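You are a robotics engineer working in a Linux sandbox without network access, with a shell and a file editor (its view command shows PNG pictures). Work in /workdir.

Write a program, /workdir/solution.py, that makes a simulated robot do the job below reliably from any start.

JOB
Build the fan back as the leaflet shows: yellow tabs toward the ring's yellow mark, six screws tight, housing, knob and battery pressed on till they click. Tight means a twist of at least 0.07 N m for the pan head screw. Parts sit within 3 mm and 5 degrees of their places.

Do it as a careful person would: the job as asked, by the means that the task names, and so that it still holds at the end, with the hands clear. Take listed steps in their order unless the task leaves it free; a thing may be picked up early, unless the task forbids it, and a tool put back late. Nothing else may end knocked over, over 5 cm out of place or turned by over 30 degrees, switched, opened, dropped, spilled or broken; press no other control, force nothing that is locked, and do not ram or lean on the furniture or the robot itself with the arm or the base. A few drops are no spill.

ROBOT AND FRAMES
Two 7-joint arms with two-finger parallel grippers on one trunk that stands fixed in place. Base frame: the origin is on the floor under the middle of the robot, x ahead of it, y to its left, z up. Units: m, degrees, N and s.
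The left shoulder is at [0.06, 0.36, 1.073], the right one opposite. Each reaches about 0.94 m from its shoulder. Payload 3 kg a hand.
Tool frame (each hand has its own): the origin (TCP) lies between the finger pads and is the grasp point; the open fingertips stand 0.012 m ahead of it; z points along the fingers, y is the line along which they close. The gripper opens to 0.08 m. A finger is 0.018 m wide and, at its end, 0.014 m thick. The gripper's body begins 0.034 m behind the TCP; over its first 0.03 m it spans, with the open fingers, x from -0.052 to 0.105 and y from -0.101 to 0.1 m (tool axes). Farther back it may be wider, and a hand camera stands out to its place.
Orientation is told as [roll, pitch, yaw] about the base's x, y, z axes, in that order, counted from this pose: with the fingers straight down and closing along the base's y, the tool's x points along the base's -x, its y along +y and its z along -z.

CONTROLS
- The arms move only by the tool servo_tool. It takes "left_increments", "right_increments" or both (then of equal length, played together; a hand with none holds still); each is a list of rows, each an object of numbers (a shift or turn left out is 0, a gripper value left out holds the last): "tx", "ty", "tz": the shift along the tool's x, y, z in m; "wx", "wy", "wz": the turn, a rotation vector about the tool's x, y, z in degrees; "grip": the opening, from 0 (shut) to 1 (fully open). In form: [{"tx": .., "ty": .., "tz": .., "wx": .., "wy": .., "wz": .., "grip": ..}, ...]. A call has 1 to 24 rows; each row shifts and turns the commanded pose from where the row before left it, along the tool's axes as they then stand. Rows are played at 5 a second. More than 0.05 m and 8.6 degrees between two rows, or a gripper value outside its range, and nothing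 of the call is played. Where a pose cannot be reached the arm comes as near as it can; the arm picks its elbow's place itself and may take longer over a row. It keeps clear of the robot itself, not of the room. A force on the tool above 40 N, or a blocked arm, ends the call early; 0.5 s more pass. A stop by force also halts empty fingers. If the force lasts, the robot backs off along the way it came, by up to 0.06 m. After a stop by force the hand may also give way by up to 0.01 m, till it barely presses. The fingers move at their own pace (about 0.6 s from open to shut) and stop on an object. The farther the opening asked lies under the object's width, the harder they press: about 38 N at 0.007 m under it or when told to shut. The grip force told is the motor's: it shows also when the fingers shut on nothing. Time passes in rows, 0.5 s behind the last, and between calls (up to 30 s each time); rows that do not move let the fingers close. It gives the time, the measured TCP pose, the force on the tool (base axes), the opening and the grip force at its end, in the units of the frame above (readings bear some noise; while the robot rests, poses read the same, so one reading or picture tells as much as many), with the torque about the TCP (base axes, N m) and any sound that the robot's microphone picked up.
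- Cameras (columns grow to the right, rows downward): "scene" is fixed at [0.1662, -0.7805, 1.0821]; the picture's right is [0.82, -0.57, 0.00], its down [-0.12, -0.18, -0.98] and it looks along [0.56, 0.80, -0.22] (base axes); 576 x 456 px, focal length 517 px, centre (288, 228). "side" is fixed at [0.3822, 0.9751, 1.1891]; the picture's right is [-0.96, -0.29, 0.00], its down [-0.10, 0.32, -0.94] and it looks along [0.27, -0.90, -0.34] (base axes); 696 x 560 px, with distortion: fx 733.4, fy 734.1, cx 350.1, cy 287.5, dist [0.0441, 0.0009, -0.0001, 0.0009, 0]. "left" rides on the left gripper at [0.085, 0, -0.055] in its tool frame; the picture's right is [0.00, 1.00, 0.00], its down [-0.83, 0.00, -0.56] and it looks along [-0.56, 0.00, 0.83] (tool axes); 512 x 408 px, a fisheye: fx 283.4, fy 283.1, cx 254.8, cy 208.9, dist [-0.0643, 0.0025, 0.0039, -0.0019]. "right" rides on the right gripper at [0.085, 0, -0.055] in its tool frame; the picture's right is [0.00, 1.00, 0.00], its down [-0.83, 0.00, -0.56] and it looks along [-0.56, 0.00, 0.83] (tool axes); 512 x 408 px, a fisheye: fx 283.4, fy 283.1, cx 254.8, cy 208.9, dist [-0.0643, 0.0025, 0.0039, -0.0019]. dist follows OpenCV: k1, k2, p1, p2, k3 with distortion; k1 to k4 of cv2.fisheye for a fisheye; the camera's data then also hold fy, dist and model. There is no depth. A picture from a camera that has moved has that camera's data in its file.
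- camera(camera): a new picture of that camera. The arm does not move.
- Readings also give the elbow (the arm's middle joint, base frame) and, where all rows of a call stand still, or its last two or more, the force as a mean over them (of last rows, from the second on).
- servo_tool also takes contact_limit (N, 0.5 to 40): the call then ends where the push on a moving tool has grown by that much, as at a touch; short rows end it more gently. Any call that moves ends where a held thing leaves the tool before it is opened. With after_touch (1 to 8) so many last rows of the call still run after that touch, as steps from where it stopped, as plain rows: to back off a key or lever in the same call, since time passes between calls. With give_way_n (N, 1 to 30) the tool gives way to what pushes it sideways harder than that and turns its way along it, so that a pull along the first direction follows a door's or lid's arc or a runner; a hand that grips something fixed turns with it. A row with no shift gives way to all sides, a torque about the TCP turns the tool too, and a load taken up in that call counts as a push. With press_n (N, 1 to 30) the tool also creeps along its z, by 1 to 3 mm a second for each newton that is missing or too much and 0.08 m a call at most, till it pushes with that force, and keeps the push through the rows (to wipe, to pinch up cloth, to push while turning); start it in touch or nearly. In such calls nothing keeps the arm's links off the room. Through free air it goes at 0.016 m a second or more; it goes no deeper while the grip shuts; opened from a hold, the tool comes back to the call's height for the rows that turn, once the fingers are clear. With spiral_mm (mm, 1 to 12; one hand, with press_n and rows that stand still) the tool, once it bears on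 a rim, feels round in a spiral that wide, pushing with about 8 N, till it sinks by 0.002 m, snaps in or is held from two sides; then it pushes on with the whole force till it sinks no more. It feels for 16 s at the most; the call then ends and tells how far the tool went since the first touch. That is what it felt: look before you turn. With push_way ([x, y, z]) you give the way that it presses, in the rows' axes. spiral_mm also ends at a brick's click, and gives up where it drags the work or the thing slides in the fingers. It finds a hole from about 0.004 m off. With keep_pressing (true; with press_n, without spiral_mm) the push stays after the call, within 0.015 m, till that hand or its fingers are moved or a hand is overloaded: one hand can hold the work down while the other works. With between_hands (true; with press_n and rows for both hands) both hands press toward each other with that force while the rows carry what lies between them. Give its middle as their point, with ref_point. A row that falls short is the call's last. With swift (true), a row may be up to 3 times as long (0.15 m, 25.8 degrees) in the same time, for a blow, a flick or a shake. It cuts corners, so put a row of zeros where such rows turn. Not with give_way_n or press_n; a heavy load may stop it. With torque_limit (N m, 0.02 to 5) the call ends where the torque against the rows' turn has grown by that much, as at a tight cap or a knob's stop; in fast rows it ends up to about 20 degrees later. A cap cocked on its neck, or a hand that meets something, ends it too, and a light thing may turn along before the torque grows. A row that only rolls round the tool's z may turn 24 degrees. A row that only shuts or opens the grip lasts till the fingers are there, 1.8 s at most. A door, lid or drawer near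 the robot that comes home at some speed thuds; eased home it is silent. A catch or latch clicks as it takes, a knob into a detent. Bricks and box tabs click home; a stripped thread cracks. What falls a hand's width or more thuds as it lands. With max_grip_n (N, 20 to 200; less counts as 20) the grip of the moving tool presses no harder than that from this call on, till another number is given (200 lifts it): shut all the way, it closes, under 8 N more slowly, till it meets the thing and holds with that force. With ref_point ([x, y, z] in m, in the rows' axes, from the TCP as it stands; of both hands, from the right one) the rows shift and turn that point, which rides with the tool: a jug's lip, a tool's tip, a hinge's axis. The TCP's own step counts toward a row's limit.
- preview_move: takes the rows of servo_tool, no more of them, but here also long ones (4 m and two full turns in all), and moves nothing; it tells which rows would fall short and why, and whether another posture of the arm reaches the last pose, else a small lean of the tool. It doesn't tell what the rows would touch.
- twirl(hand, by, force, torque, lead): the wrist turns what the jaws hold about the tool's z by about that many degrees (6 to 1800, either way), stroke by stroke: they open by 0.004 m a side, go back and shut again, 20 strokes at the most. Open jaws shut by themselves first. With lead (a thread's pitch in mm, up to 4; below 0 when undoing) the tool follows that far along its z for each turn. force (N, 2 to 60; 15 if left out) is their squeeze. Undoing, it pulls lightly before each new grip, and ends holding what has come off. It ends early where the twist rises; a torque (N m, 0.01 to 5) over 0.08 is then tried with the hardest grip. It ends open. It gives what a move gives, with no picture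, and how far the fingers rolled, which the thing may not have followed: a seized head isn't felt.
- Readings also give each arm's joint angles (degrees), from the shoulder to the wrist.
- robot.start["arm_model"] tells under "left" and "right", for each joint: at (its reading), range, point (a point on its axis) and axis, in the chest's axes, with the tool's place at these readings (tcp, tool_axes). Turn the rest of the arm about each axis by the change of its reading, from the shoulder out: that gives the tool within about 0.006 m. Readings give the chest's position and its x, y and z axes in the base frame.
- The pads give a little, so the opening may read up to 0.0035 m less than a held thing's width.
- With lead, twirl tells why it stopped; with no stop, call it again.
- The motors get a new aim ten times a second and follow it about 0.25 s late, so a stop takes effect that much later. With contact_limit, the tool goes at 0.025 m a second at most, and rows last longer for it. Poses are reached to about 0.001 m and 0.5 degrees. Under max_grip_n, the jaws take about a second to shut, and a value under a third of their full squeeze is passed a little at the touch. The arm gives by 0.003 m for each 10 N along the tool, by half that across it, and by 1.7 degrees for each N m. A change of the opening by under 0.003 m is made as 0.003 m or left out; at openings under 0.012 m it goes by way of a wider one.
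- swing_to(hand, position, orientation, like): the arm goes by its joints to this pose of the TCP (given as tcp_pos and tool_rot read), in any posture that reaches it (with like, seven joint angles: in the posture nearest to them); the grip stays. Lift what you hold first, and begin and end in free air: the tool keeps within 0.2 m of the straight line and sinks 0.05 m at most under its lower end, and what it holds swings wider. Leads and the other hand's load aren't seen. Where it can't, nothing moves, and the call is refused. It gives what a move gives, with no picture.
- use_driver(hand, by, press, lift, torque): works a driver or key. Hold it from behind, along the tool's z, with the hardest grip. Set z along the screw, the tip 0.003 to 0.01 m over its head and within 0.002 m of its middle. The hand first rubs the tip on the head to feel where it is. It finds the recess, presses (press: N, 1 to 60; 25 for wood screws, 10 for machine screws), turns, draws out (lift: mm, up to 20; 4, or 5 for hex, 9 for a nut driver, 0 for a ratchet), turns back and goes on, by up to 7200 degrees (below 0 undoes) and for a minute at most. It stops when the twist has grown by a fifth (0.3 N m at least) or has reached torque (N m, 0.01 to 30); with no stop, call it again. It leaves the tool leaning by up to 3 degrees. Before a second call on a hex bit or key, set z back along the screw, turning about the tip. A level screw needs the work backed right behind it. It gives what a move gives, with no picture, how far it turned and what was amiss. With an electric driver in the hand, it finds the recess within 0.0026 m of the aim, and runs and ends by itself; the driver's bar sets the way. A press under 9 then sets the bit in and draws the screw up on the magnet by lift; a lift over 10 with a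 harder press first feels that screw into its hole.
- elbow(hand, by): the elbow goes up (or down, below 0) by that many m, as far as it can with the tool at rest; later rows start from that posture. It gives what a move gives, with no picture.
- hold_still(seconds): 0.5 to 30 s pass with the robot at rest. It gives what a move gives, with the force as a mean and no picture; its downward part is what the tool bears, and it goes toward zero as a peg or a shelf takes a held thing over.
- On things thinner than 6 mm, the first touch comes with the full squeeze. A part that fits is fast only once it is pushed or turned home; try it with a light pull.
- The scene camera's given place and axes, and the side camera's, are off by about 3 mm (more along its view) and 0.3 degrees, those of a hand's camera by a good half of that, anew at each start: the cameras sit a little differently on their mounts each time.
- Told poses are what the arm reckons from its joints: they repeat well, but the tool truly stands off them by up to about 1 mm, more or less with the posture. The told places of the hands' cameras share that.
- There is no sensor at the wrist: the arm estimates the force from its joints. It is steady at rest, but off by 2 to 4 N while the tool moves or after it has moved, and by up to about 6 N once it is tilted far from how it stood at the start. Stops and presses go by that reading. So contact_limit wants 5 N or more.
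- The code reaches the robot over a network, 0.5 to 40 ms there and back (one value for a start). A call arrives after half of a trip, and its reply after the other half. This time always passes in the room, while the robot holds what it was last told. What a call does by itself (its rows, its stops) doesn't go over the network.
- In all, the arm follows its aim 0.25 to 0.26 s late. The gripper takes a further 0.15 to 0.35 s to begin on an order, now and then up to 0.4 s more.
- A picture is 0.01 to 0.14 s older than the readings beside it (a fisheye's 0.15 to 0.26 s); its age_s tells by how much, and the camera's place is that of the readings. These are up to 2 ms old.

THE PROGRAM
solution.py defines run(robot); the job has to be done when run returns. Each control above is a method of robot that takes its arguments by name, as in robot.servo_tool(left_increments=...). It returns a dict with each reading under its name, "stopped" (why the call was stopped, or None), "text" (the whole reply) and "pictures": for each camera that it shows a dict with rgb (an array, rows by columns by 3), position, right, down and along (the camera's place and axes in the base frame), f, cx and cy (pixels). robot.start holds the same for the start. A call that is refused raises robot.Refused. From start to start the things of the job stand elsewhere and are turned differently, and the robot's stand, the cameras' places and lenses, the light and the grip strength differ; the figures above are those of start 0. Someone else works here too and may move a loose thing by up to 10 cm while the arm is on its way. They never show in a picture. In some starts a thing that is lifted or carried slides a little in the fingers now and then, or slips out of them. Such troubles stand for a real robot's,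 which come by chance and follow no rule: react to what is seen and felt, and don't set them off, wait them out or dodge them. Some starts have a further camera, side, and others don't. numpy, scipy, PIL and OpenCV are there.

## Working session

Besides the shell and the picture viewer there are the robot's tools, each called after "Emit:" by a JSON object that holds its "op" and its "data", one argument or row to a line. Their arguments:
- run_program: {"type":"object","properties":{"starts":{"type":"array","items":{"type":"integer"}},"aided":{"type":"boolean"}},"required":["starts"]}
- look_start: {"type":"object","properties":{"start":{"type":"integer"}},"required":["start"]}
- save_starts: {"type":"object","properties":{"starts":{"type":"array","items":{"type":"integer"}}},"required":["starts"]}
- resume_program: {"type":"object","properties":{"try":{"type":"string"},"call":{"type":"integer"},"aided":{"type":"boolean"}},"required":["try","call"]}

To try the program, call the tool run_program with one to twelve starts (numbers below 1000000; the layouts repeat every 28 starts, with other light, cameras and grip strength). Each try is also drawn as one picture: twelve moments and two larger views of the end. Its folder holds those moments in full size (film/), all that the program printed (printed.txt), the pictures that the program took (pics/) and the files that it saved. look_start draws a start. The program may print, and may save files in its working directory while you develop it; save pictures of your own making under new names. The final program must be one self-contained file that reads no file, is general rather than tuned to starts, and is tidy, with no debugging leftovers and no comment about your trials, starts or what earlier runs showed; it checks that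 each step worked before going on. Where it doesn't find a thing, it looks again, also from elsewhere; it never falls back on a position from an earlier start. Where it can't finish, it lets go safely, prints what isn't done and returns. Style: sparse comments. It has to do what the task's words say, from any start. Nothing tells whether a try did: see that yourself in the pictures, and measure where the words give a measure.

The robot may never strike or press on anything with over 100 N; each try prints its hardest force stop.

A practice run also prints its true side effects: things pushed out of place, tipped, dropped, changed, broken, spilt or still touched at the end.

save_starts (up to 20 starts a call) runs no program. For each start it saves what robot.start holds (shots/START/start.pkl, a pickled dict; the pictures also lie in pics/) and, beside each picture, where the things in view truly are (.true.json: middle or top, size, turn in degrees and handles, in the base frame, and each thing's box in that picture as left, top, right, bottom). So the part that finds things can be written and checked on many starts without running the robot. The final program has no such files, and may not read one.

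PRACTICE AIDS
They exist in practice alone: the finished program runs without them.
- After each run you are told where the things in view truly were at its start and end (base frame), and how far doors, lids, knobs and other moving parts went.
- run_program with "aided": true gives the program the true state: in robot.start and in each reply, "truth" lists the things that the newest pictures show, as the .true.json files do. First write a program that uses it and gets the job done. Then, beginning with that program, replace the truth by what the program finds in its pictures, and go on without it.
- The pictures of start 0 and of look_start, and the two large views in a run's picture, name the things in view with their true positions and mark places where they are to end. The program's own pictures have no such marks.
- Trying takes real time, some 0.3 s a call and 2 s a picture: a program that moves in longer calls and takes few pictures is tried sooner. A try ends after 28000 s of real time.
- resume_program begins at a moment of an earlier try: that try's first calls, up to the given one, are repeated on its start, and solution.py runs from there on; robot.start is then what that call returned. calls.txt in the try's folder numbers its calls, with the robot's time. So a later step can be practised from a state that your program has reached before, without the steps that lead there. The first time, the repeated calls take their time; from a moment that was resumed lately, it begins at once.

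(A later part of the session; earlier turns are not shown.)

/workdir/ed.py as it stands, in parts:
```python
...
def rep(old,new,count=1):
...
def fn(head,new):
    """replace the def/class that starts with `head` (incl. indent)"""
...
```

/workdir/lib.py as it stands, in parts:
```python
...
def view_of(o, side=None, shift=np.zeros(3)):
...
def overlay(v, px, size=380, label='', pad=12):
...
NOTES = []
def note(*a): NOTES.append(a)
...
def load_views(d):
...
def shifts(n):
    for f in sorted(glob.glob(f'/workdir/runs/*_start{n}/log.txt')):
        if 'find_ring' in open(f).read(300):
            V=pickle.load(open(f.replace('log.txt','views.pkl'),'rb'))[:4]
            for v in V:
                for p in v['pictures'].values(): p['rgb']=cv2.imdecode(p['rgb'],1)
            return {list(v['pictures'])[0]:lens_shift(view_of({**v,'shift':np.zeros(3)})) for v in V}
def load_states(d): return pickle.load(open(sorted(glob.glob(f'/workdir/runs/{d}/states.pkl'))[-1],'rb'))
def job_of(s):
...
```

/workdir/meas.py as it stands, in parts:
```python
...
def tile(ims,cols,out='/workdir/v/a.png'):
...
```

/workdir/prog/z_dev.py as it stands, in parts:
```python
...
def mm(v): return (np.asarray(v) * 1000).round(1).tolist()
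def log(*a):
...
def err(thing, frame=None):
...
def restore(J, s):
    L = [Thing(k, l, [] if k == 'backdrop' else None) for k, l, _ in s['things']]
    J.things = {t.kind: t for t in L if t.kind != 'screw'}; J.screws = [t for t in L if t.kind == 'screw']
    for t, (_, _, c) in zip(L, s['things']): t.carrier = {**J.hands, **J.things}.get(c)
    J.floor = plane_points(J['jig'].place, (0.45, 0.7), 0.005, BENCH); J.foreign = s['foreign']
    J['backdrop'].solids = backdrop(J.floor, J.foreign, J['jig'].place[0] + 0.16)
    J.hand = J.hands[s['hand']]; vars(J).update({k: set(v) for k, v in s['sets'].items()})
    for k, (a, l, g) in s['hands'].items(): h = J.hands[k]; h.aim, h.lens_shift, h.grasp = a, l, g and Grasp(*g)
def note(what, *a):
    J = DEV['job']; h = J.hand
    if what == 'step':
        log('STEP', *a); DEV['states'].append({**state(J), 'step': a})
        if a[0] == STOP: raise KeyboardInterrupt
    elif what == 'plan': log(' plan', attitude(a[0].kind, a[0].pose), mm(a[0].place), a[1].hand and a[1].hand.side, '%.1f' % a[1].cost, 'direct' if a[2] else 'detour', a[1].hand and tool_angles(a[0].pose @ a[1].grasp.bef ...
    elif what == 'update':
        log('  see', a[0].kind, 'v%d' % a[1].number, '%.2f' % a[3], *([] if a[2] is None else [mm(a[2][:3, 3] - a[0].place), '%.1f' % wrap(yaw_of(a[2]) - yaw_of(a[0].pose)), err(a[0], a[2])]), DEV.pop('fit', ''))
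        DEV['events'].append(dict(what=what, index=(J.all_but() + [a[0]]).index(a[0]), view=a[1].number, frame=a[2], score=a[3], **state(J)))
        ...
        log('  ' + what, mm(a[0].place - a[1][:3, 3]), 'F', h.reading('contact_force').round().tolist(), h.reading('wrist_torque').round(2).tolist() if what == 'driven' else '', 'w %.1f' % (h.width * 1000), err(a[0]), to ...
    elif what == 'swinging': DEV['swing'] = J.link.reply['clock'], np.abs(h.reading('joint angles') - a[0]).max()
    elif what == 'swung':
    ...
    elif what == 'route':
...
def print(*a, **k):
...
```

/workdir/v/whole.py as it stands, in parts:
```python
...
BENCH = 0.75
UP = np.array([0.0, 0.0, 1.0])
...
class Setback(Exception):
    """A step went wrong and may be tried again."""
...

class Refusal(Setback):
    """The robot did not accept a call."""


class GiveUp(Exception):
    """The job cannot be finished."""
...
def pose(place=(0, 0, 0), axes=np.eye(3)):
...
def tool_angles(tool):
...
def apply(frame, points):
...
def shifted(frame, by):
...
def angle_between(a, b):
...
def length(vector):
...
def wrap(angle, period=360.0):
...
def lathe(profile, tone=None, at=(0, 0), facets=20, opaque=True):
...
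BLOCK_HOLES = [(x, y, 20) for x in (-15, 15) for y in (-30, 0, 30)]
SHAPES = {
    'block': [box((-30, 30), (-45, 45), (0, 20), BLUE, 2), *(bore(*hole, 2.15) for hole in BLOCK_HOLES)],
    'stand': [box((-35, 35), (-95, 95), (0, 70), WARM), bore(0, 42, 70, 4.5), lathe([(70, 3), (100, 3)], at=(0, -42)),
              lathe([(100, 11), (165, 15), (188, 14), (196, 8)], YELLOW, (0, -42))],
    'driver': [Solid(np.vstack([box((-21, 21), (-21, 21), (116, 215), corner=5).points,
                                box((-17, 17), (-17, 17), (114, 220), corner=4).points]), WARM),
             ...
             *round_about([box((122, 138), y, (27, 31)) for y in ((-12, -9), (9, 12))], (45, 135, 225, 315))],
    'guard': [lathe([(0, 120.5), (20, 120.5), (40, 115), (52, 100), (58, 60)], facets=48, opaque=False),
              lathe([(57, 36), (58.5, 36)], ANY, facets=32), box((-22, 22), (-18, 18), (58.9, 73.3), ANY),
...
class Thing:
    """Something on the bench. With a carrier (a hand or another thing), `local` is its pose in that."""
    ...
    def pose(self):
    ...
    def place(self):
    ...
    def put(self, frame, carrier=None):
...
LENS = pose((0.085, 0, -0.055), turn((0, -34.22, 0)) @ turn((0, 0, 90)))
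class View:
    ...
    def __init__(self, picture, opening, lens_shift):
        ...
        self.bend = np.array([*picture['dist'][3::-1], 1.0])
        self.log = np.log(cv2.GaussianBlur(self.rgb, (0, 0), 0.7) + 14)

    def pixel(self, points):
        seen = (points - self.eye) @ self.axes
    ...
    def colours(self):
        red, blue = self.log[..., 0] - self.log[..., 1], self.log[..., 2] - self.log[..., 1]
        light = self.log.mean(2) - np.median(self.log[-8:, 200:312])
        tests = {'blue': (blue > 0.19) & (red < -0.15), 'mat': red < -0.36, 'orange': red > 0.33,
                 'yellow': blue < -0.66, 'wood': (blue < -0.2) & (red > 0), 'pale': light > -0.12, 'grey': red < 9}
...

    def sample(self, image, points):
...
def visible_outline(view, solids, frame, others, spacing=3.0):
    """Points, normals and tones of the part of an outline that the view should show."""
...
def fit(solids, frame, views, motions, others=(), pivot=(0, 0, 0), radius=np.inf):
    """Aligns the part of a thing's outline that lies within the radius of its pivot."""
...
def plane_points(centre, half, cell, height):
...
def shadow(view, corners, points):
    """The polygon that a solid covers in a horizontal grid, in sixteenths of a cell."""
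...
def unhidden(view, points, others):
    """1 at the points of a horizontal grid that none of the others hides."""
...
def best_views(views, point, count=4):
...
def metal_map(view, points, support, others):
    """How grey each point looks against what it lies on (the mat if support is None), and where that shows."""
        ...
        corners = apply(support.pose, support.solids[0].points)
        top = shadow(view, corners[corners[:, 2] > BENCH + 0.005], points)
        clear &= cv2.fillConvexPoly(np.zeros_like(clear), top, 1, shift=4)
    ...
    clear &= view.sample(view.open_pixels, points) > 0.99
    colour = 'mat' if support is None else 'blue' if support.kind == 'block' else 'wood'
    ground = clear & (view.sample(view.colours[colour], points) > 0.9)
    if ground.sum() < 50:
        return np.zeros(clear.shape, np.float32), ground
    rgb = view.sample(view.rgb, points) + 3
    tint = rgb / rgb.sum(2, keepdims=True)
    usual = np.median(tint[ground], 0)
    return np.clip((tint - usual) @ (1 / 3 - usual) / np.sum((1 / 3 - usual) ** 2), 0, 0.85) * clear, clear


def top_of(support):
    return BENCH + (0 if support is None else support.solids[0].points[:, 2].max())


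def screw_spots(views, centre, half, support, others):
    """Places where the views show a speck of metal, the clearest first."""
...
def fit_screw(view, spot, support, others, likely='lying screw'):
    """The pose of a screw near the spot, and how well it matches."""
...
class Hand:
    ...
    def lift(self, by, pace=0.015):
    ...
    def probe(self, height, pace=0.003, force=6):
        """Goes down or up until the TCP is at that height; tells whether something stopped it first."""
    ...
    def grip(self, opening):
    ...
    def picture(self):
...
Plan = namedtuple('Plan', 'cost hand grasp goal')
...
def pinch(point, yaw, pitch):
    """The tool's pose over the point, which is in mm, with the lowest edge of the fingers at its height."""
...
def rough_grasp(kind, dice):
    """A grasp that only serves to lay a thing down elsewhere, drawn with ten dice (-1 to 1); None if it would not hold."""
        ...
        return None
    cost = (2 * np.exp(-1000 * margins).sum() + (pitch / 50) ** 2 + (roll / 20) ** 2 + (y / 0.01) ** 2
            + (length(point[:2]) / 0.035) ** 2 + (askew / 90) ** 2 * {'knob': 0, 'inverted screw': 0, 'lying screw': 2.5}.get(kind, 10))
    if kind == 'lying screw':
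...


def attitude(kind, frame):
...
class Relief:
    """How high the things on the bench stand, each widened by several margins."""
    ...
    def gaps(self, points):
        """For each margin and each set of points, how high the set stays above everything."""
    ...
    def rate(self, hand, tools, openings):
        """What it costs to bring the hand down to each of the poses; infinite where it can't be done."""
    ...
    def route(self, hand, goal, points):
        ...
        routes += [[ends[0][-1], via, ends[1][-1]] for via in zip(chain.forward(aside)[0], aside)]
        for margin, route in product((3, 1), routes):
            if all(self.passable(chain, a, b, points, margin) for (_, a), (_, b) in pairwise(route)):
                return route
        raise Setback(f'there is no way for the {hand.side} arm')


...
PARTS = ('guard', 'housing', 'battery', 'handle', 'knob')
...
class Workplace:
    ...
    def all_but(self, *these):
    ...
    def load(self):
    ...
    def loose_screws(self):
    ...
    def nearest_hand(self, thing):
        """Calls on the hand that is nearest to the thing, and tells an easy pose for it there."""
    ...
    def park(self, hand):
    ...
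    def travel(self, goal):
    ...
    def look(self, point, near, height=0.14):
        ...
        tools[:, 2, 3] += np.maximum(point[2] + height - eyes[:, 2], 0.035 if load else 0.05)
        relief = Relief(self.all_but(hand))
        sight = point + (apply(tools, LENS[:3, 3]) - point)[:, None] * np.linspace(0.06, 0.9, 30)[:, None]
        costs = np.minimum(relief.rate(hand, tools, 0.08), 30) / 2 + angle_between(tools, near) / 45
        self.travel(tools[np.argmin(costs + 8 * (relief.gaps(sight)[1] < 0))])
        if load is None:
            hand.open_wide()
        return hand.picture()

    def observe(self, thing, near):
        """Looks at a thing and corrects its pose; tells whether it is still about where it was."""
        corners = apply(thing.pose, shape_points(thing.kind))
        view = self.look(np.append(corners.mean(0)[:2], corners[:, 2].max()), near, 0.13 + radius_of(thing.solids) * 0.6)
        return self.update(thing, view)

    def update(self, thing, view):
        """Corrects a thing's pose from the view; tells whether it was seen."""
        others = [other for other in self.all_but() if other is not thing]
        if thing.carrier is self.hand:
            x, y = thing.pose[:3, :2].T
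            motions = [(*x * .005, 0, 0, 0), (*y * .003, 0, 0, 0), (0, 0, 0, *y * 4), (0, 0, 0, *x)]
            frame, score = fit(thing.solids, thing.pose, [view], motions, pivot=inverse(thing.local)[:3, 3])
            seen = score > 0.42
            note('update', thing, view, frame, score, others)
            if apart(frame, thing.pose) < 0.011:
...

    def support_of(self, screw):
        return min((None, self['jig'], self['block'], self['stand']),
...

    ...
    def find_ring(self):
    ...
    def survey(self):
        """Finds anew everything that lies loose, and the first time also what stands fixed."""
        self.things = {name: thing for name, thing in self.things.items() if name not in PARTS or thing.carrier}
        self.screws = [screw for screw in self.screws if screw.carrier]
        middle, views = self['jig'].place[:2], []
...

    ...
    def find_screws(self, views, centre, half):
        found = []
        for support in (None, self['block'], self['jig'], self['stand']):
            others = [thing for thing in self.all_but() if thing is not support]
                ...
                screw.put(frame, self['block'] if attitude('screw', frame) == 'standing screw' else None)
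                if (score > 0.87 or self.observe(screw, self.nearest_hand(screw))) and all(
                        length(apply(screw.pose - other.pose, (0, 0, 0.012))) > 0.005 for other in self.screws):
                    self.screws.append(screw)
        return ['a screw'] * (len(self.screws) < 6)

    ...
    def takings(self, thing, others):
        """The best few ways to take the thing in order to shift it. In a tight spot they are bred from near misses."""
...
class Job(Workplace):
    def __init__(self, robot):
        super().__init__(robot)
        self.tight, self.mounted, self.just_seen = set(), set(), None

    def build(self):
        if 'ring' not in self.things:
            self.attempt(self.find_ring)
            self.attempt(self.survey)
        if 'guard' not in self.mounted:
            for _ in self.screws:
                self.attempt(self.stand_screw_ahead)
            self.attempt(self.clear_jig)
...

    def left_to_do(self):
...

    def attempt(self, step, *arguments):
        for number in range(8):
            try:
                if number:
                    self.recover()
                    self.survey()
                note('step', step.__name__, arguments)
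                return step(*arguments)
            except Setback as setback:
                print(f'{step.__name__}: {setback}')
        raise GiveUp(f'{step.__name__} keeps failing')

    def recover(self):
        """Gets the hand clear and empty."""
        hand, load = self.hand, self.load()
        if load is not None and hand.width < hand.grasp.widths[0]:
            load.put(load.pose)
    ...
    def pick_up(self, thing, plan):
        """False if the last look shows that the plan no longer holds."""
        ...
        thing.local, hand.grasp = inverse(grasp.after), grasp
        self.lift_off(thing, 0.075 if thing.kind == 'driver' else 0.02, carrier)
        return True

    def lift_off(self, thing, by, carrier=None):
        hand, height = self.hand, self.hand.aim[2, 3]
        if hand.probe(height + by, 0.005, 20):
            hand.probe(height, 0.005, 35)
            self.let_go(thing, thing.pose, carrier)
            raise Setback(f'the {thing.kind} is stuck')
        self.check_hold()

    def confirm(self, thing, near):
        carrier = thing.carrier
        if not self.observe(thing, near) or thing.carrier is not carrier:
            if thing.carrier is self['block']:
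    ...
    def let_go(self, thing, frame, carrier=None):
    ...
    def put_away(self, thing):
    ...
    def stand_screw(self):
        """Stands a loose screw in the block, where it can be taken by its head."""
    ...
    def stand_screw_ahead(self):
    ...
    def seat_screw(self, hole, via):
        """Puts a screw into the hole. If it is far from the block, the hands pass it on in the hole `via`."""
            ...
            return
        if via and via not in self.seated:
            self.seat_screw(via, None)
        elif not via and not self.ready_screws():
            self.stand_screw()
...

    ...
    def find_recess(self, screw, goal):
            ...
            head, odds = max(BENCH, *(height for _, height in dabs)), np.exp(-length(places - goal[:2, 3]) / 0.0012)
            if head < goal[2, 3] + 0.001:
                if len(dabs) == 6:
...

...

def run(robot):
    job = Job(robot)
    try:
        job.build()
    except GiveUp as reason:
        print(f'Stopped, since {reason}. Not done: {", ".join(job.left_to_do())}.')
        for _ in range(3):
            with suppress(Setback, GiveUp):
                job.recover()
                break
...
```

View /workdir/v/a.png

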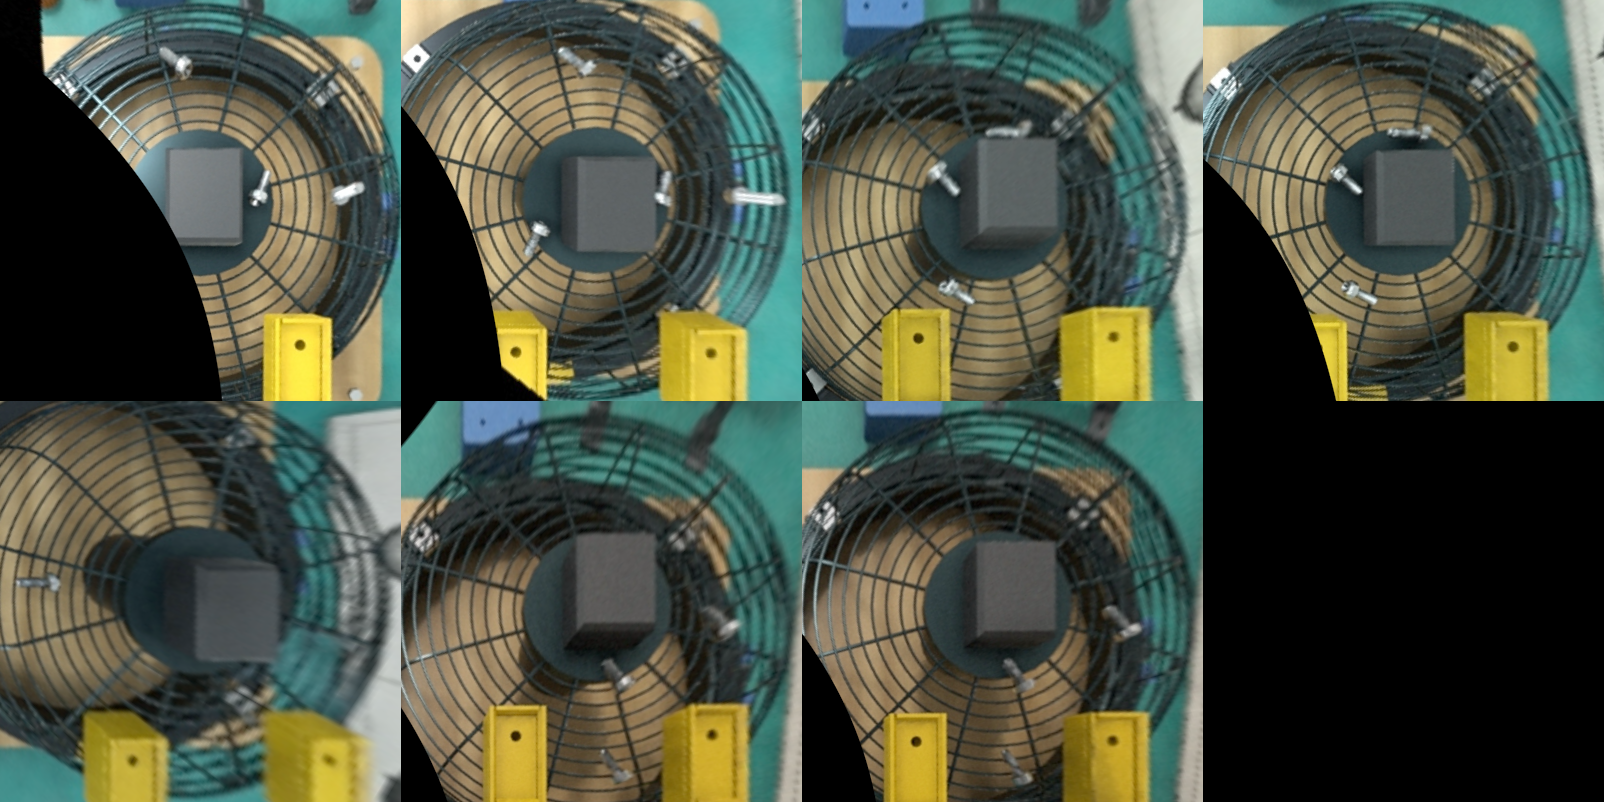

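```bash
cd /workdir && export OMP_NUM_THREADS=1 OPENBLAS_NUM_THREADS=1 && python - <<'E'
from ed import *
rep("lathe([(0, 120.5), (20, 120.5), (40, 115), (52, 100), (58, 60)], facets=48, opaque=False)","lathe([(0, 120.5), (20, 120.5), (40, 115), (58.2, 98)], facets=48, opaque=False)")
rep("top = shadow(view, corners[corners[:, 2] > BENCH + 0.005], points)","top = shadow(view, corners[corners[:, 2] > top_of(support) - 0.005], points)")
rep("return BENCH + (0 if support is None else support.solids[0].points[:, 2].max())","return BENCH if support is None else support.place[2] + support.solids[0].points[:, 2].max()")
rep("""    colour = 'mat' if support is None else 'blue' if support.kind == 'block' else 'wood'
""","""    rgb = view.sample(view.rgb, points) + 3
    if support is not None and support.kind == 'guard':
        return np.clip((rgb.min(2) - KC * np.ptp(rgb, axis=2)) / np.exp(view.daylight) * KA - KB, 0, 0.85) * clear, clear
    colour = 'mat' if support is None else 'blue' if support.kind == 'block' else 'wood'
""")
rep("""    rgb = view.sample(view.rgb, points) + 3
    tint""","""    tint""")
rep("""        light = self.log.mean(2) - np.median(self.log[-8:, 200:312])
""","""        light = self.log.mean(2) - self.daylight
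""")
rep("""        self.log = np.log(cv2.GaussianBlur(self.rgb, (0, 0), 0.7) + 14)
""","""        self.log = np.log(cv2.GaussianBlur(self.rgb, (0, 0), 0.7) + 14)
        self.daylight = np.median(self.log[-8:, 200:312])
""")
E
cat > t32.py <<'E'
from lib import *
import lib
for d in ('038_start2','038_start14','038_start24','038_start26'):
    V=load_views(d); S=load_states(d)
    for e in [e for e in S['events'] if e['what']=='close'][:3]:
        J=job_of(e); v=view_of(V[e['view']]); g=J['guard']
        T=[np.array(t['centre']) for t in V[e['view']]['truth'] if t['name']=='pan head screw' and t['centre'][2]>.8]
        pts=plane_points(g.place,(.1,.1),.0005,g.place[2]+.0613); rgb=v.sample(v.rgb,pts)+3
        _,clear=metal_map.__call__(v,pts,g,[]) if 0 else (0,(length(pts-g.place-UP*.0613)<.095)&(v.sample(v.open_pixels,pts)>.99)&(unhidden(v,pts,[Thing('guard',g.pose,g.solids[1:])])>0))
        near=np.min([length(pts-t) for t in T],0)
        m=(rgb.min(2)-np.ptp(rgb,axis=2))
        hub=np.median(v.sample(v.rgb,apply(g.pose,plane_points((0,0),(.012,.012),.002,.0733))))
        print(d[9:],e['view'],'day %.0f hub %.0f'%(np.exp(v.daylight),hub),'bg',np.percentile(m[clear&(near>.012)],[50,75,90,97]).round(),'screw',[np.percentile(m[length(pts-t)<.0025],[25,75]).round().astype(int).tolist() for t in T])
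E
python t32.py
```

```text
Traceback (most recent call last):
  File "/workdir/t32.py", line 13, in <module>
    print(d[9:],e['view'],'day %.0f hub %.0f'%(np.exp(v.daylight),hub),'bg',np.percentile(m[clear&(near>.012)],[50,75,90,97]).round(),'screw',[np.percentile(m[length(pts-t)<.0025],[25,75]).round().astype(int).tolist() for t in T])
                                                                                                                                               ~~~~~~~~~~~~~^^^^^^^^^^^^^^^^^^^^^^^^^^^^^^^^
IndexError: index -1 is out of bounds for axis 0 with size 0
```

```bash
cd /workdir && export OMP_NUM_THREADS=1 OPENBLAS_NUM_THREADS=1 && sed -i 's/m\[length(pts-t)<.0025\]/m[length((pts-t)[...,:2])<.0025]/; s/length(pts-t) for/length((pts-t)[...,:2]) for/' t32.py && python t32.py
```

```text
2 45 day 142 hub 106 bg [30. 44. 63. 93.] screw [[76, 169], [3, 3], [158, 241], [93, 137]]
2 46 day 138 hub 79 bg [26. 38. 51. 66.] screw [[72, 138], [88, 123], [198, 225], [102, 120]]
2 47 day 166 hub 91 bg [30. 46. 67. 96.] screw [[80, 162], [68, 150], [205, 245], [100, 133]]
14 46 day 153 hub 78 bg [21. 33. 50. 88.] screw [[87, 129], [65, 134], [93, 137]]
14 47 day 169 hub 68 bg [22. 33. 46. 61.] screw [[61, 130], [51, 118], [68, 145]]
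14 48 day 169 hub 79 bg [23. 34. 48. 71.] screw [[81, 154], [55, 140], [90, 142]]
24 43 day 146 hub 59 bg [21. 33. 53. 94.] screw [[57, 67]]
26 46 day 96 hub 69 bg [15. 26. 34. 49.] screw [[32, 55], [35, 59], [35, 54]]
26 47 day 95 hub 66 bg [15. 24. 34. 50.] screw [[23, 66], [24, 62], [36, 68]]
26 48 day 108 hub 85 bg [21. 33. 51. 82.] screw [[50, 79], [42, 94], [43, 87]]
```

```bash
cd /workdir && export OMP_NUM_THREADS=1 OPENBLAS_NUM_THREADS=1 && python - <<'E'
from ed import *
rep("""    if support is not None and support.kind == 'guard':
        return np.clip((rgb.min(2) - KC * np.ptp(rgb, axis=2)) / np.exp(view.daylight) * KA - KB, 0, 0.85) * clear, clear
""","""    if support is not None and support.kind == 'guard' and clear.any():
        pale = rgb.min(2) - KC * np.ptp(rgb, axis=2)
        pale = ndimage.grey_opening(pale, int(KO / cell) | 1)
        return np.clip(KA * (pale / max(np.percentile(pale[clear], 75), KM * np.exp(view.daylight)) - KB), 0, 0.85) * clear, clear
""")
E
cat > t33.py <<'E'
import lib
from lib import *
DATA=[]
for d in ('038_start2','038_start14','038_start24','038_start26','037_start127','037_start130'):
    V=load_views(d); S=load_states(d)
    J=job_of(S['states'][-1]); g=J['guard']
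    if d[2]=='8':
        close=[e['view'] for e in S['events'] if e['what']=='close']; sv=list(range(close[0]-15,close[0]))
    else: close=[]; sv=list(range(len(V)-15,len(V)))
    T={tuple(t['centre']):t for i in sv for t in V[i]['truth'] if t['name']=='pan head screw' and .84<t['centre'][2]<.86}
    DATA.append((d,J,[view_of(V[i]) for i in sv],[view_of(V[i]) for i in close],list(T.values())))
def trial(verbose=True,**K):
    vars(lib).update(K); print(K)
    for d,J,sv,cl,T in DATA:
        g=J['guard']; oth=[t for t in J.all_but() if t is not g]; C=np.array([t['centre'] for t in T])
        out=[]
        for n in (8,15):
            NOTES.clear(); sp=screw_spots(sv[:n],g.place,(.1,.1),g,oth)
            out.append(' '.join('%d%s'%(a,'*' if length((C-s)[:,:2]).min()<.008 else '') for a,s in zip(NOTES[0][1],sp)))
        def f(v,t):
            fr,sc=fit_screw(v,np.array(t['centre'])+(.002,-.002,0),g,oth)
            if fr is None: return '-'
            return '%.2f/%.1f%s'%(sc,1000*length((apply(fr,(0,0,.009))-t['centre'])[:2]),attitude('screw',fr)[0])+'%d'%wrap(np.degrees(np.arctan2(fr[1,2],fr[0,2]))-t['yaw'],90)
        print(' ',d[9:],len(T),'spots',out,'close',[f(min(cl,key=lambda v:length(v.tool[:2,3]-t['centre'][:2])),t) for t in T] if cl else '','far',[max(f(v,t) for v in best_views(sv[:8],np.array(t['centre']))) for t in T])
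if __name__=='__main__':
    trial(KC=1,KO=.0012,KA=1,KB=1,KM=.12)
    trial(KC=.6,KO=.0012,KA=1.5,KB=1,KM=.15)
E
python t33.py
```

```text
{'KC': 1, 'KO': 0.0012, 'KA': 1, 'KB': 1, 'KM': 0.12}
  2 4 spots ['108* 65* 83* 154* 29', '103* 66* 79* 109*'] close ['0.82/0.6l-13', '0.92/1.6l30', '0.92/4.0l27', '0.88/0.4l29'] far ['0.90/2.1l-7', '0.92/1.9l28', '0.90/0.9i-38', '0.89/0.7l40']
  14 3 spots ['88* 92* 13* 78 17', '77* 86* 78*'] close ['0.94/1.8l32', '0.87/1.1l-12', '0.86/1.1l32'] far ['0.89/2.7l36', '0.90/1.6l-12', '0.92/2.1l35']
  24 1 spots ['102* 13 86', '97*'] close ['0.90/2.9l-33'] far ['0.92/2.4l-30']
  26 3 spots ['75* 62* 15* 53', '75* 69* 41*'] close ['0.88/1.0l0', '0.88/1.0l0', '0.89/0.2l32'] far ['0.91/2.2l0', '0.93/3.3l4', '0.94/0.8l37']
  127 1 spots ['119* 66 13', '103*'] close  far ['0.88/1.2l34']
  130 1 spots ['93* 20 13 30 50', '85*'] close  far ['0.86/0.9l33']
{'KC': 0.6, 'KO': 0.0012, 'KA': 1.5, 'KB': 1, 'KM': 0.15}
  2 4 spots ['103* 43* 82 121* 101*', '98* 44* 77* 93*'] close ['0.74/1.2l-17', '0.91/1.5l31', '0.92/3.9l28', '0.87/0.3l30'] far ['0.87/1.7l-12', '0.90/1.8l29', '0.88/0.9i-38', '0.88/0.8l39']
  14 3 spots ['71* 82* 62* 38 19', '63* 75* 71*'] close ['0.92/1.7l33', '0.83/1.2l-11', '0.85/1.1l31'] far ['0.90/2.5l35', '0.92/1.6l-12', '0.94/2.1l35']
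  24 1 spots ['90 129*', '87*'] close ['0.82/3.1l-33'] far ['0.87/2.3l-30']
  26 3 spots ['18* 39* 45* 30 12 69 46 42 56', '66* 47* 38*'] close ['0.85/1.2l0', '0.88/1.0l1', '0.90/0.1l31'] far ['0.89/2.2l0', '0.91/1.8l6', '0.89/0.8l37']
  127 1 spots ['101 141* 12', '90*'] close  far ['0.88/1.2l35']
  130 1 spots ['79* 21 46 28 34', '76* 71'] close  far ['0.92/0.9l33']
```

```bash
cd /workdir && export OMP_NUM_THREADS=1 OPENBLAS_NUM_THREADS=1 && python - <<'E'
from ed import *
rep("""        pale = rgb.min(2) - KC * np.ptp(rgb, axis=2)
        pale = ndimage.grey_opening(pale, int(KO / cell) | 1)
        return np.clip(KA * (pale / max(np.percentile(pale[clear], 75), KM * np.exp(view.daylight)) - KB), 0, 0.85) * clear, clear
""","""        pale = ndimage.grey_opening(rgb.min(2) - np.ptp(rgb, axis=2), int(0.0012 / cell) | 1)
        usual = max(np.percentile(pale[clear], 75), 0.12 * np.exp(view.daylight))
        return np.clip(pale / usual - 1, 0, 0.85) * clear, clear
""")
E
cat > t34.py <<'E'
from t33 import *
ims=[]
for d,J,sv,cl,T in DATA:
    g=J['guard']; oth=[t for t in J.all_but() if t is not g]
    for t in T:
        c=np.array(t['centre']); v=min(cl,key=lambda v:length(v.tool[:2,3]-c[:2])) if cl else best_views(sv,c)[0]
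        fr,sc=fit_screw(v,c+(.002,-.002,0),g,oth)
        ims.append(overlay(v,v.pixel(visible_outline(v,SHAPES['screw'],fr,[],1.)[0]),200,'%.2f %s'%(sc,NOTES[-1][1]),14))
    C=np.array([t['centre'] for t in T])
    print(d,[round(max(fit_screw(v,s,g,oth)[1] for v in best_views(sv[:8],s)),2) for s in screw_spots(sv[:8],g.place,(.1,.1),g,oth) if length((C-s)[:,:2]).min()>.012])
tile(ims,7)
E
python t34.py
```

```text
038_start2 [np.float64(0.67)]
038_start14 [np.float64(0.72), np.float64(0.94)]
038_start24 [np.float64(0.74), np.float64(0.57)]
038_start26 [np.float64(0.71)]
037_start127 [np.float64(0.67), np.float64(0.72)]
037_start130 [np.float64(0.49), np.float64(0.74), np.float64(0.59), np.float64(0.55)]
```

View /workdir/v/a.png

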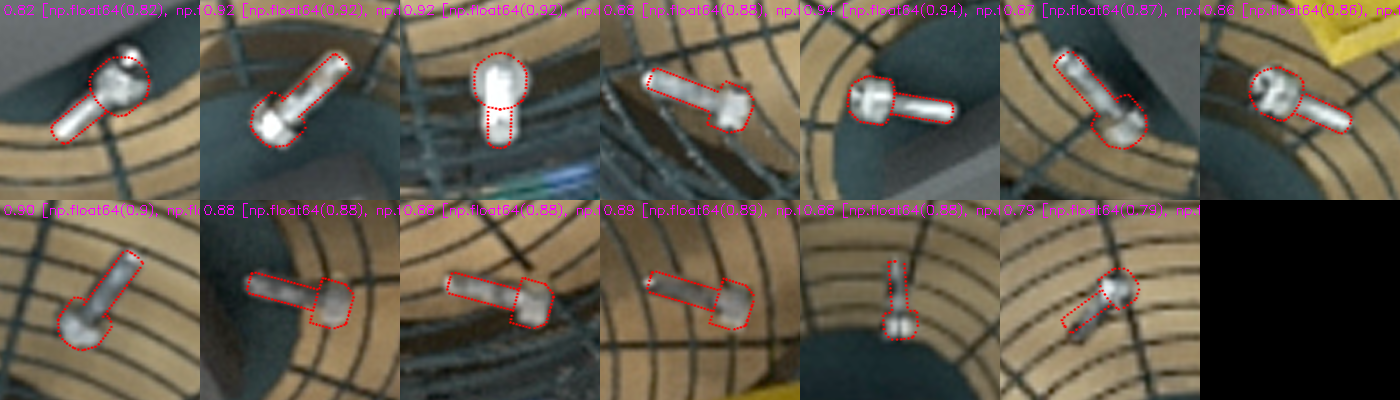

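```bash
cd /workdir && ./lg 038_start2 224 250 | cut -c1-200; sed -n '228,241p' runs/038_start2/calls.txt; grep -h "passed its limit" runs/03[5-8]_*/log.txt | grep -v PRINT | cut -c1-110; grep -H -B3 -A2 "passed its limit" runs/037_start1[12]*/log.txt | cut -c9-150 | head -40
```

```text
224 picture dropped 26
224 dropped at [-26.8 13.5 100] [([30.8 -6.5 61] 80) ([-33.2 20.5 61] 80) ([-13.2 -69.5 61] 80)]
230 see screw v27 .96 [-.1 .4 0] 1.5 err [-1.9 .8 .5] tilt 79 [.96 .81 .58]
239 ! stopped in row 1 (right hand): the force on the tool passed its limit at 40 N 
239 setback stopped in row 1 (right hand): the force on the tool passed its limit at 40 N 
250 see screw v28 .93 [.3 .2 0] 2 err [-.2 .7 .5] tilt 79 [.93 .84 .92]
228 318.1 s swing_to
229 318.9 s servo_tool
230 318.9 s camera
231 320.4 s servo_tool
232 321.1 s servo_tool
233 325.6 s servo_tool
234 326.3 s servo_tool
235 327.0 s servo_tool
236 328.6 s servo_tool
237 330.3 s servo_tool
238 331.1 s servo_tool
239 332.0 s servo_tool
240 333.1 s servo_tool
241 334.4 s servo_tool
666 952    ! stopped in row 10 (right hand): the force on the tool passed its limit at 40 N (the readings are 
628 926    ! stopped in row 11 (left hand): the force on the tool passed its limit at 40 N (the readings are f
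1099 1569    ! stopped in row 6 (right hand): the force on the tool passed its limit at 67 N (the readings are
1189 1699    ! stopped in row 6 (right hand): the force on the tool passed its limit at 47 N (the readings are
239 332    ! stopped in row 1 (right hand): the force on the tool passed its limit at 40 N (the readings are f
239 332 setback stopped in row 1 (right hand): the force on the tool passed its limit at 40 N (the readings ar
```

```bash
cd /workdir && export OMP_NUM_THREADS=1 OPENBLAS_NUM_THREADS=1 && python - <<'E'
from ed import *
# screws on the guard
fn("    def support_of(", '''
    def supports(self):
        """What a screw may lie on; None is the mat."""
        return [None, self['block'], *[self['guard']] * (self['guard'].carrier is self['jig']), self['jig'], self['stand']]

    def support_of(self, screw):
        return min(self.supports(), key=lambda support: abs(top_of(support) + 0.004 - apply(screw.pose, (0, 0, 0.013))[2]))
''')
rep("for support in (None, self['block'], self['jig'], self['stand']):","for support in self.supports():")
rep("""                if (score > 0.87 or self.observe(screw, self.nearest_hand(screw))) and all(
                        length(apply(screw.pose - other.pose, (0, 0, 0.012))) > 0.005 for other in self.screws):
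                    self.screws.append(screw)
""","""                sure = score > 0.87 and self.support_of(screw) is not self['guard']
                with suppress(NoRoom):
                    if (sure or self.observe(screw, self.nearest_hand(screw))) and all(
                            length(apply(screw.pose - other.pose, (0, 0, 0.012))) > 0.005 for other in self.screws):
                        self.screws.append(screw)
""")
rep('''class Refusal(Setback):''','''class NoRoom(Setback):
    """There is no free way to a pose."""


class Refusal(Setback):''')
rep("raise Setback(f'there is no way for the {hand.side} arm')","raise NoRoom(f'there is no way for the {hand.side} arm')")
rep("""        for margin, route in product((3, 1), routes):
""","""        for margin, route in product((3, 1), routes) if self.gaps(apply(goal, points))[0] > -0.003 else ():
""")
rep("""        relief = Relief(self.all_but(hand))
        sight = point + (apply(tools, LENS[:3, 3]) - point)[:, None] * np.linspace(0.06, 0.9, 30)[:, None]
        costs = np.minimum(relief.rate(hand, tools, 0.08), 30) / 2 + angle_between(tools, near) / 45
        self.travel(tools[np.argmin(costs + 8 * (relief.gaps(sight)[1] < 0))])
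""","""        extra = np.repeat((0, 0.05, 0.11, 0.18), len(tools))
        tools, relief = shifted(np.tile(tools, (4, 1, 1)), np.outer(extra, UP)), Relief(self.all_but(hand))
        sight = point + (apply(tools, LENS[:3, 3]) - point)[:, None] * np.linspace(0.06, 0.9, 30)[:, None]
        costs = np.minimum(relief.rate(hand, tools, hand.width if load else 0.08), 40) / 2 + angle_between(tools, near) / 45
        self.travel(tools[np.argmin(costs + 8 * (relief.gaps(sight)[1] < 0) + 50 * extra)])
""")
rep("            if head < goal[2, 3] + 0.001:","            if head < goal[2, 3] - 0.002:")
rep("""        if via and via not in self.seated:
            self.seat_screw(via, None)
""","""        self.stand_screw_ahead()
        if via and via not in self.seated:
            self.seat_screw(via, None)
""")
# handle
rep("(y / 0.01) ** 2\n","(y / (0.002 if kind == 'handle' else 0.01)) ** 2\n")
rep("""        self.lift_off(thing, 0.075 if thing.kind == 'driver' else 0.02, carrier)
        return True
""","""        self.lift_off(thing, 0.075 if thing.kind == 'driver' else 0.02, carrier)
        if thing.kind == 'handle':
            self.sight_swing(thing)
        return True

    def sight_swing(self, handle):
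        \"\"\"The handle's round bar may roll between the pads as they shut.\"\"\"
        bar = handle.pose[:3, 1]
        frame, score = fit(handle.solids, handle.pose, [self.hand.picture()],
                           [(0, 0, 0, *bar * 28), (*bar * 0.004, 0, 0, 0), (*UP * 0.003, 0, 0, 0)], pivot=(-0.011, 0, 0.039))
        note('swing', handle, frame, score)
        if score > 0.42 and angle_between(frame, handle.pose) > 5:
            handle.put(frame, self.hand)
""")
# attempts
fn("    def attempt(", '''
    def attempt(self, step, *arguments):
        """Does a step. After a setback it gets the hand free and looks at everything anew before it tries again."""
        for _ in range(8):
            try:
                if self.in_doubt:
                    self.recover()
                    self.survey()
                    self.in_doubt = False
                note('step', step.__name__, arguments)
                return step(*arguments)
            except Setback as setback:
                print(f'{step.__name__}: {setback}')
                self.in_doubt = True
        raise GiveUp(f'{step.__name__} keeps failing')
''')
rep("self.tight, self.mounted, self.just_seen = set(), set(), None","self.tight, self.mounted, self.just_seen, self.in_doubt = set(), set(), None, True")
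rep("""        if 'ring' not in self.things:
            self.attempt(self.find_ring)
            self.attempt(self.survey)
        if 'guard' not in self.mounted:
            for _ in self.screws:
""","""        if 'guard' not in self.mounted:
            for _ in BLOCK_HOLES:
""")
rep("""        self.things = {name: thing for name, thing in self.things.items() if name not in PARTS or thing.carrier}
""","""        if 'jig' not in self.things:
            self.find_ring()
        self.things = {name: thing for name, thing in self.things.items() if name not in PARTS or thing.carrier}
""")
rep("""        if load is None:
            hand.grip(hand.width + 0.01)
        with suppress(Setback):
            hand.lift(0.03)
        if load is not None:
            self.put_away(load)
""","""        if load is None:
            hand.grip(hand.width + 0.01)
        with suppress(Setback):
            hand.lift(0.03)
        if load is not None:
            self.put_away(load)

    def withdraw(self):
        \"\"\"Parks the hands. What cannot be put away is set down on the spot.\"\"\"
        with suppress(Setback):
            self.recover()
        with suppress(Setback):
            if self.load() is not None:
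                self.hand.probe(BENCH + 0.015, 0.005, 9)
                self.let_go(self.load(), self.load().pose)
        for hand in self.hands.values():
            with suppress(Setback):
                self.park(hand)
""")
fn("def run(robot):", '''
def run(robot):
    job = Job(robot)
    try:
        job.build()
    except GiveUp as reason:
        print(f'Stopped, since {reason}. Not done: {", ".join(job.left_to_do())}.')
    job.withdraw()
''')
rep("    J.hand = J.hands[s['hand']];","    J.in_doubt = False; J.hand = J.hands[s['hand']];")
rep("    elif what == 'swinging':","    elif what == 'swing': log('  handle swing %.2f' % a[2], '%.0f' % angle_between(a[1], a[0].pose), 'now tilt %.0f' % np.degrees(np.arccos(a[1][2, 2])), err(a[0], a[1]))\n    elif what == 'swinging':")
E
sed -i "s/if 'find_ring' in open(f).read(300):/if open(f).read(4000).count('find ring'):/" lib.py; head -5 runs/038_start2/log.txt | cut -c1-100; cat dry.py
```

```text
0 0 STEP find_ring ()
24 22   find ring [[0.67, 0.53], [0.14, 0.31], [0.17, 0.3], [0.16, 0.3]]
24 22   route via 1
32 36   see ring v7 0.76 [-0.6, 0.3, 0.0] -0.5 err [0.1, 0.2, 0.0] yaw 0.1 tilt 0 
32 36 STEP survey ()
from w import *
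import lib, tr, types
class Fake:
    class Refused(Exception): pass
    def __init__(s,start): s.start=start; s.t=0; s.calls=0; s.short=0
    def setp(s,h,T,q=None):
        q,ok=h.chain.solve(T[None],0,h.reading('joint angles') if q is None else q); s.short+=not ok[0]
        s.T[h.side]=T
        return {h.side+'_tcp_pos':T[:3,3],h.side+'_tool_rot':tool_angles(T),h.side+'_joint angles':q[0],'clock':s.t,'stopped':None,'text':'heard: snap click'}
    def servo_tool(s,**k):
        side='left' if 'left_increments' in k else 'right'; h=s.job.hands[side]; T=s.T[side]; o={}
        for r in k[side+'_increments']:
            T=T@pose([r.get(a,0) for a in('tx','ty','tz')],turn([r.get(a,0) for a in('wx','wy','wz')])); s.t+=.2
            if 'grip' in r: o[side+'_width']=r['grip']*.08 or s.w; s.t+=.8
        s.t+=.5; s.calls+=1
        return {**s.setp(h,T),**o}
    def swing_to(s,hand,position,orientation,like):
        s.t+=2; return s.setp(s.job.hands[hand],pose(position,tool_axes(*orientation[::-1])),like)
def dry(n,keep=False):
    J=world(n); R=Fake(J.link.reply); J.link.robot=R; R.job=J; R.T={k:h.aim for k,h in J.hands.items()}; C=J['jig'].place; log=[]
    def nt(*a):
        if a[0]=='plan':
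            p=a[2]; log.append('%s%s%s%.1f'%('' if a[3] else '~',attitude(a[1].kind,a[1].pose)[:2],p.hand.side[0].upper() if p.hand else '-',p.cost))
            if p.grasp: R.w=np.mean(p.grasp.widths)
        if a[0]=='route' and len(a[1])>2: log.append('v')
        if a[0]=='reach': J.reach=a
    lib.note=nt
    def pr(*a):
        log.append('['+' '.join(a)+']')
        for t in J.loose_screws(): log.append('%s'%((t.place-C)[:2].round(3)))
        raise GiveUp('')
    lib.print=pr
    Hand.picture=lambda s:None
    J.update=J.sight_hole=lambda *a:True
    def fr(screw,goal):
        J.hand.follow(shifted(goal@inverse(J['driver'].local),-UP*.002)); return goal[2,3]+.005
    J.find_recess=fr; J.beside_tip=lambda:np.random.rand(99)
    _s=J.sink; J.sink=lambda t,g,b=0:_s(t,g,min(b,0.001))
    t=time.time()
    try: J.build()
    except GiveUp as e: log.append('GIVEUP '+str(e))
    r='%d %s cpu %ds sim %ds short %d: %s'%(n,C[:2].round(2),time.time()-t,R.t,R.short,' '.join(log)[-900:])
    return (J,r) if keep else r
def why(hand,relief,tools,opening):
    f=relief.gaps(apply(tools,finger_points(opening)))[0]>=-.0005; b=relief.gaps(apply(tools,HAND_POINTS))[0]>=.002
    q,r=hand.chain.solve(tools); r2=hand.chain.solve(shifted(tools,UP*.06))[1]; u=relief.gaps(hand.chain.underside(q))[3]>.01
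    return np.select([~r,~r2,~f,~b,~u],['.',',','f','b','u'],'#')
def table(J,thing,choices,frame=None,side='right',extra=(),without=()):
    R=Relief([*J.all_but(thing,*without),*extra]); frame=thing.pose if frame is None else frame; rows={}
    for g in choices:
        T=frame@g.before; a=tool_angles(T); rows.setdefault(round(a[1]),[]).append((round(a[2])%360,why(J.hands[side],R,T[None],g.opening)[0]))
    for p in sorted(rows): print('   %4d'%p,' '.join('%d%s'%x for x in sorted(rows[p])) if len(rows[p])<9 else ''.join(x[1] for x in sorted(rows[p])))
def draw(J):
    R=Relief(J.all_but()); C=J['jig'].place; c=R.cells(C); im=np.clip((R.layers[0][c[0]-170:c[0]+260,c[1]-400:c[1]+130]-BENCH)/.12,0,1)**.5*255
    return cv2.applyColorMap(im.astype(np.uint8)[::-1,::-1],cv2.COLORMAP_TURBO)
if __name__=='__main__':
    from multiprocessing import Pool
    ns=[int(a) for a in sys.argv[1:]] or range(28)
    if len(ns)==1:
        import cProfile,pstats; p=cProfile.Profile(); print(p.runcall(dry,ns[0])); pstats.Stats(p).sort_stats('cumtime').print_stats(22)
    else:
        for r in Pool(2).imap_unordered(dry,ns): print(r,flush=True)
```

```bash
cd /workdir && cat > exp/onguard.py <<'E'

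def build(self):
    self.attempt(self.mount, 'guard')
    guard = self['guard']; rng = np.random.default_rng(int(guard.place[0] * 1e6))
    def shake(k):
        handle = self['handle']; relief = Relief(self.all_but(handle)); hand = self.hands['right']
        for _ in range(3000):
            dice = rng.uniform(-1, 1, 10)
            if k % 2: dice[8] = 0
            else: dice[3] *= .2
            g = rough_grasp('handle', dice)
            if g and (abs(dice[3]) > .5 or abs(dice[8]) > .5) and relief.rate(hand, (handle.pose @ g.before)[None], g.opening)[0] < 1.5: break
        log('grasp', tool_angles(g.before).round(), 'off', mm((g.before - g.after)[:3, 3]), 'open', mm(g.opening))
        if self.pick_up(handle, Plan(0, hand, g, None)): self.put_away(handle)
    def drop(r):
        screw = min(self.loose_screws(), key=lambda s: self.takings(s, self.all_but(s))[0].cost)
        plan = self.takings(screw, self.all_but(screw))[0]
        if not self.pick_up(screw, plan): return
        a = rng.uniform(0, 2 * np.pi); p = guard.place + (r / 1000 * np.cos(a), r / 1000 * np.sin(a), 0.088)
        tools = np.array([pinch(p * 1000, y, q) for y in range(0, 360, 30) for q in (0, -20, 20)])
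        self.travel(tools[Relief(self.all_but(screw)).rate(self.hand, tools, 0.03).argmin()])
        self.hand.grip(0.03); screw.put(screw.pose); self.in_doubt = True
    def back():
        for screw in self.loose_screws():
            if screw.place[2] > .8:
                self.loose_screws = lambda: [screw] * (screw.carrier is None)
                try: self.stand_screw()
                finally: del self.loose_screws
    for r in (34, 70, 45):
        self.attempt(drop, r); self.attempt(back)
    for k in range(6): self.attempt(shake, k)
Job.build = build
E
python build.py dev exp=onguard
```

```text
2063 lines
```

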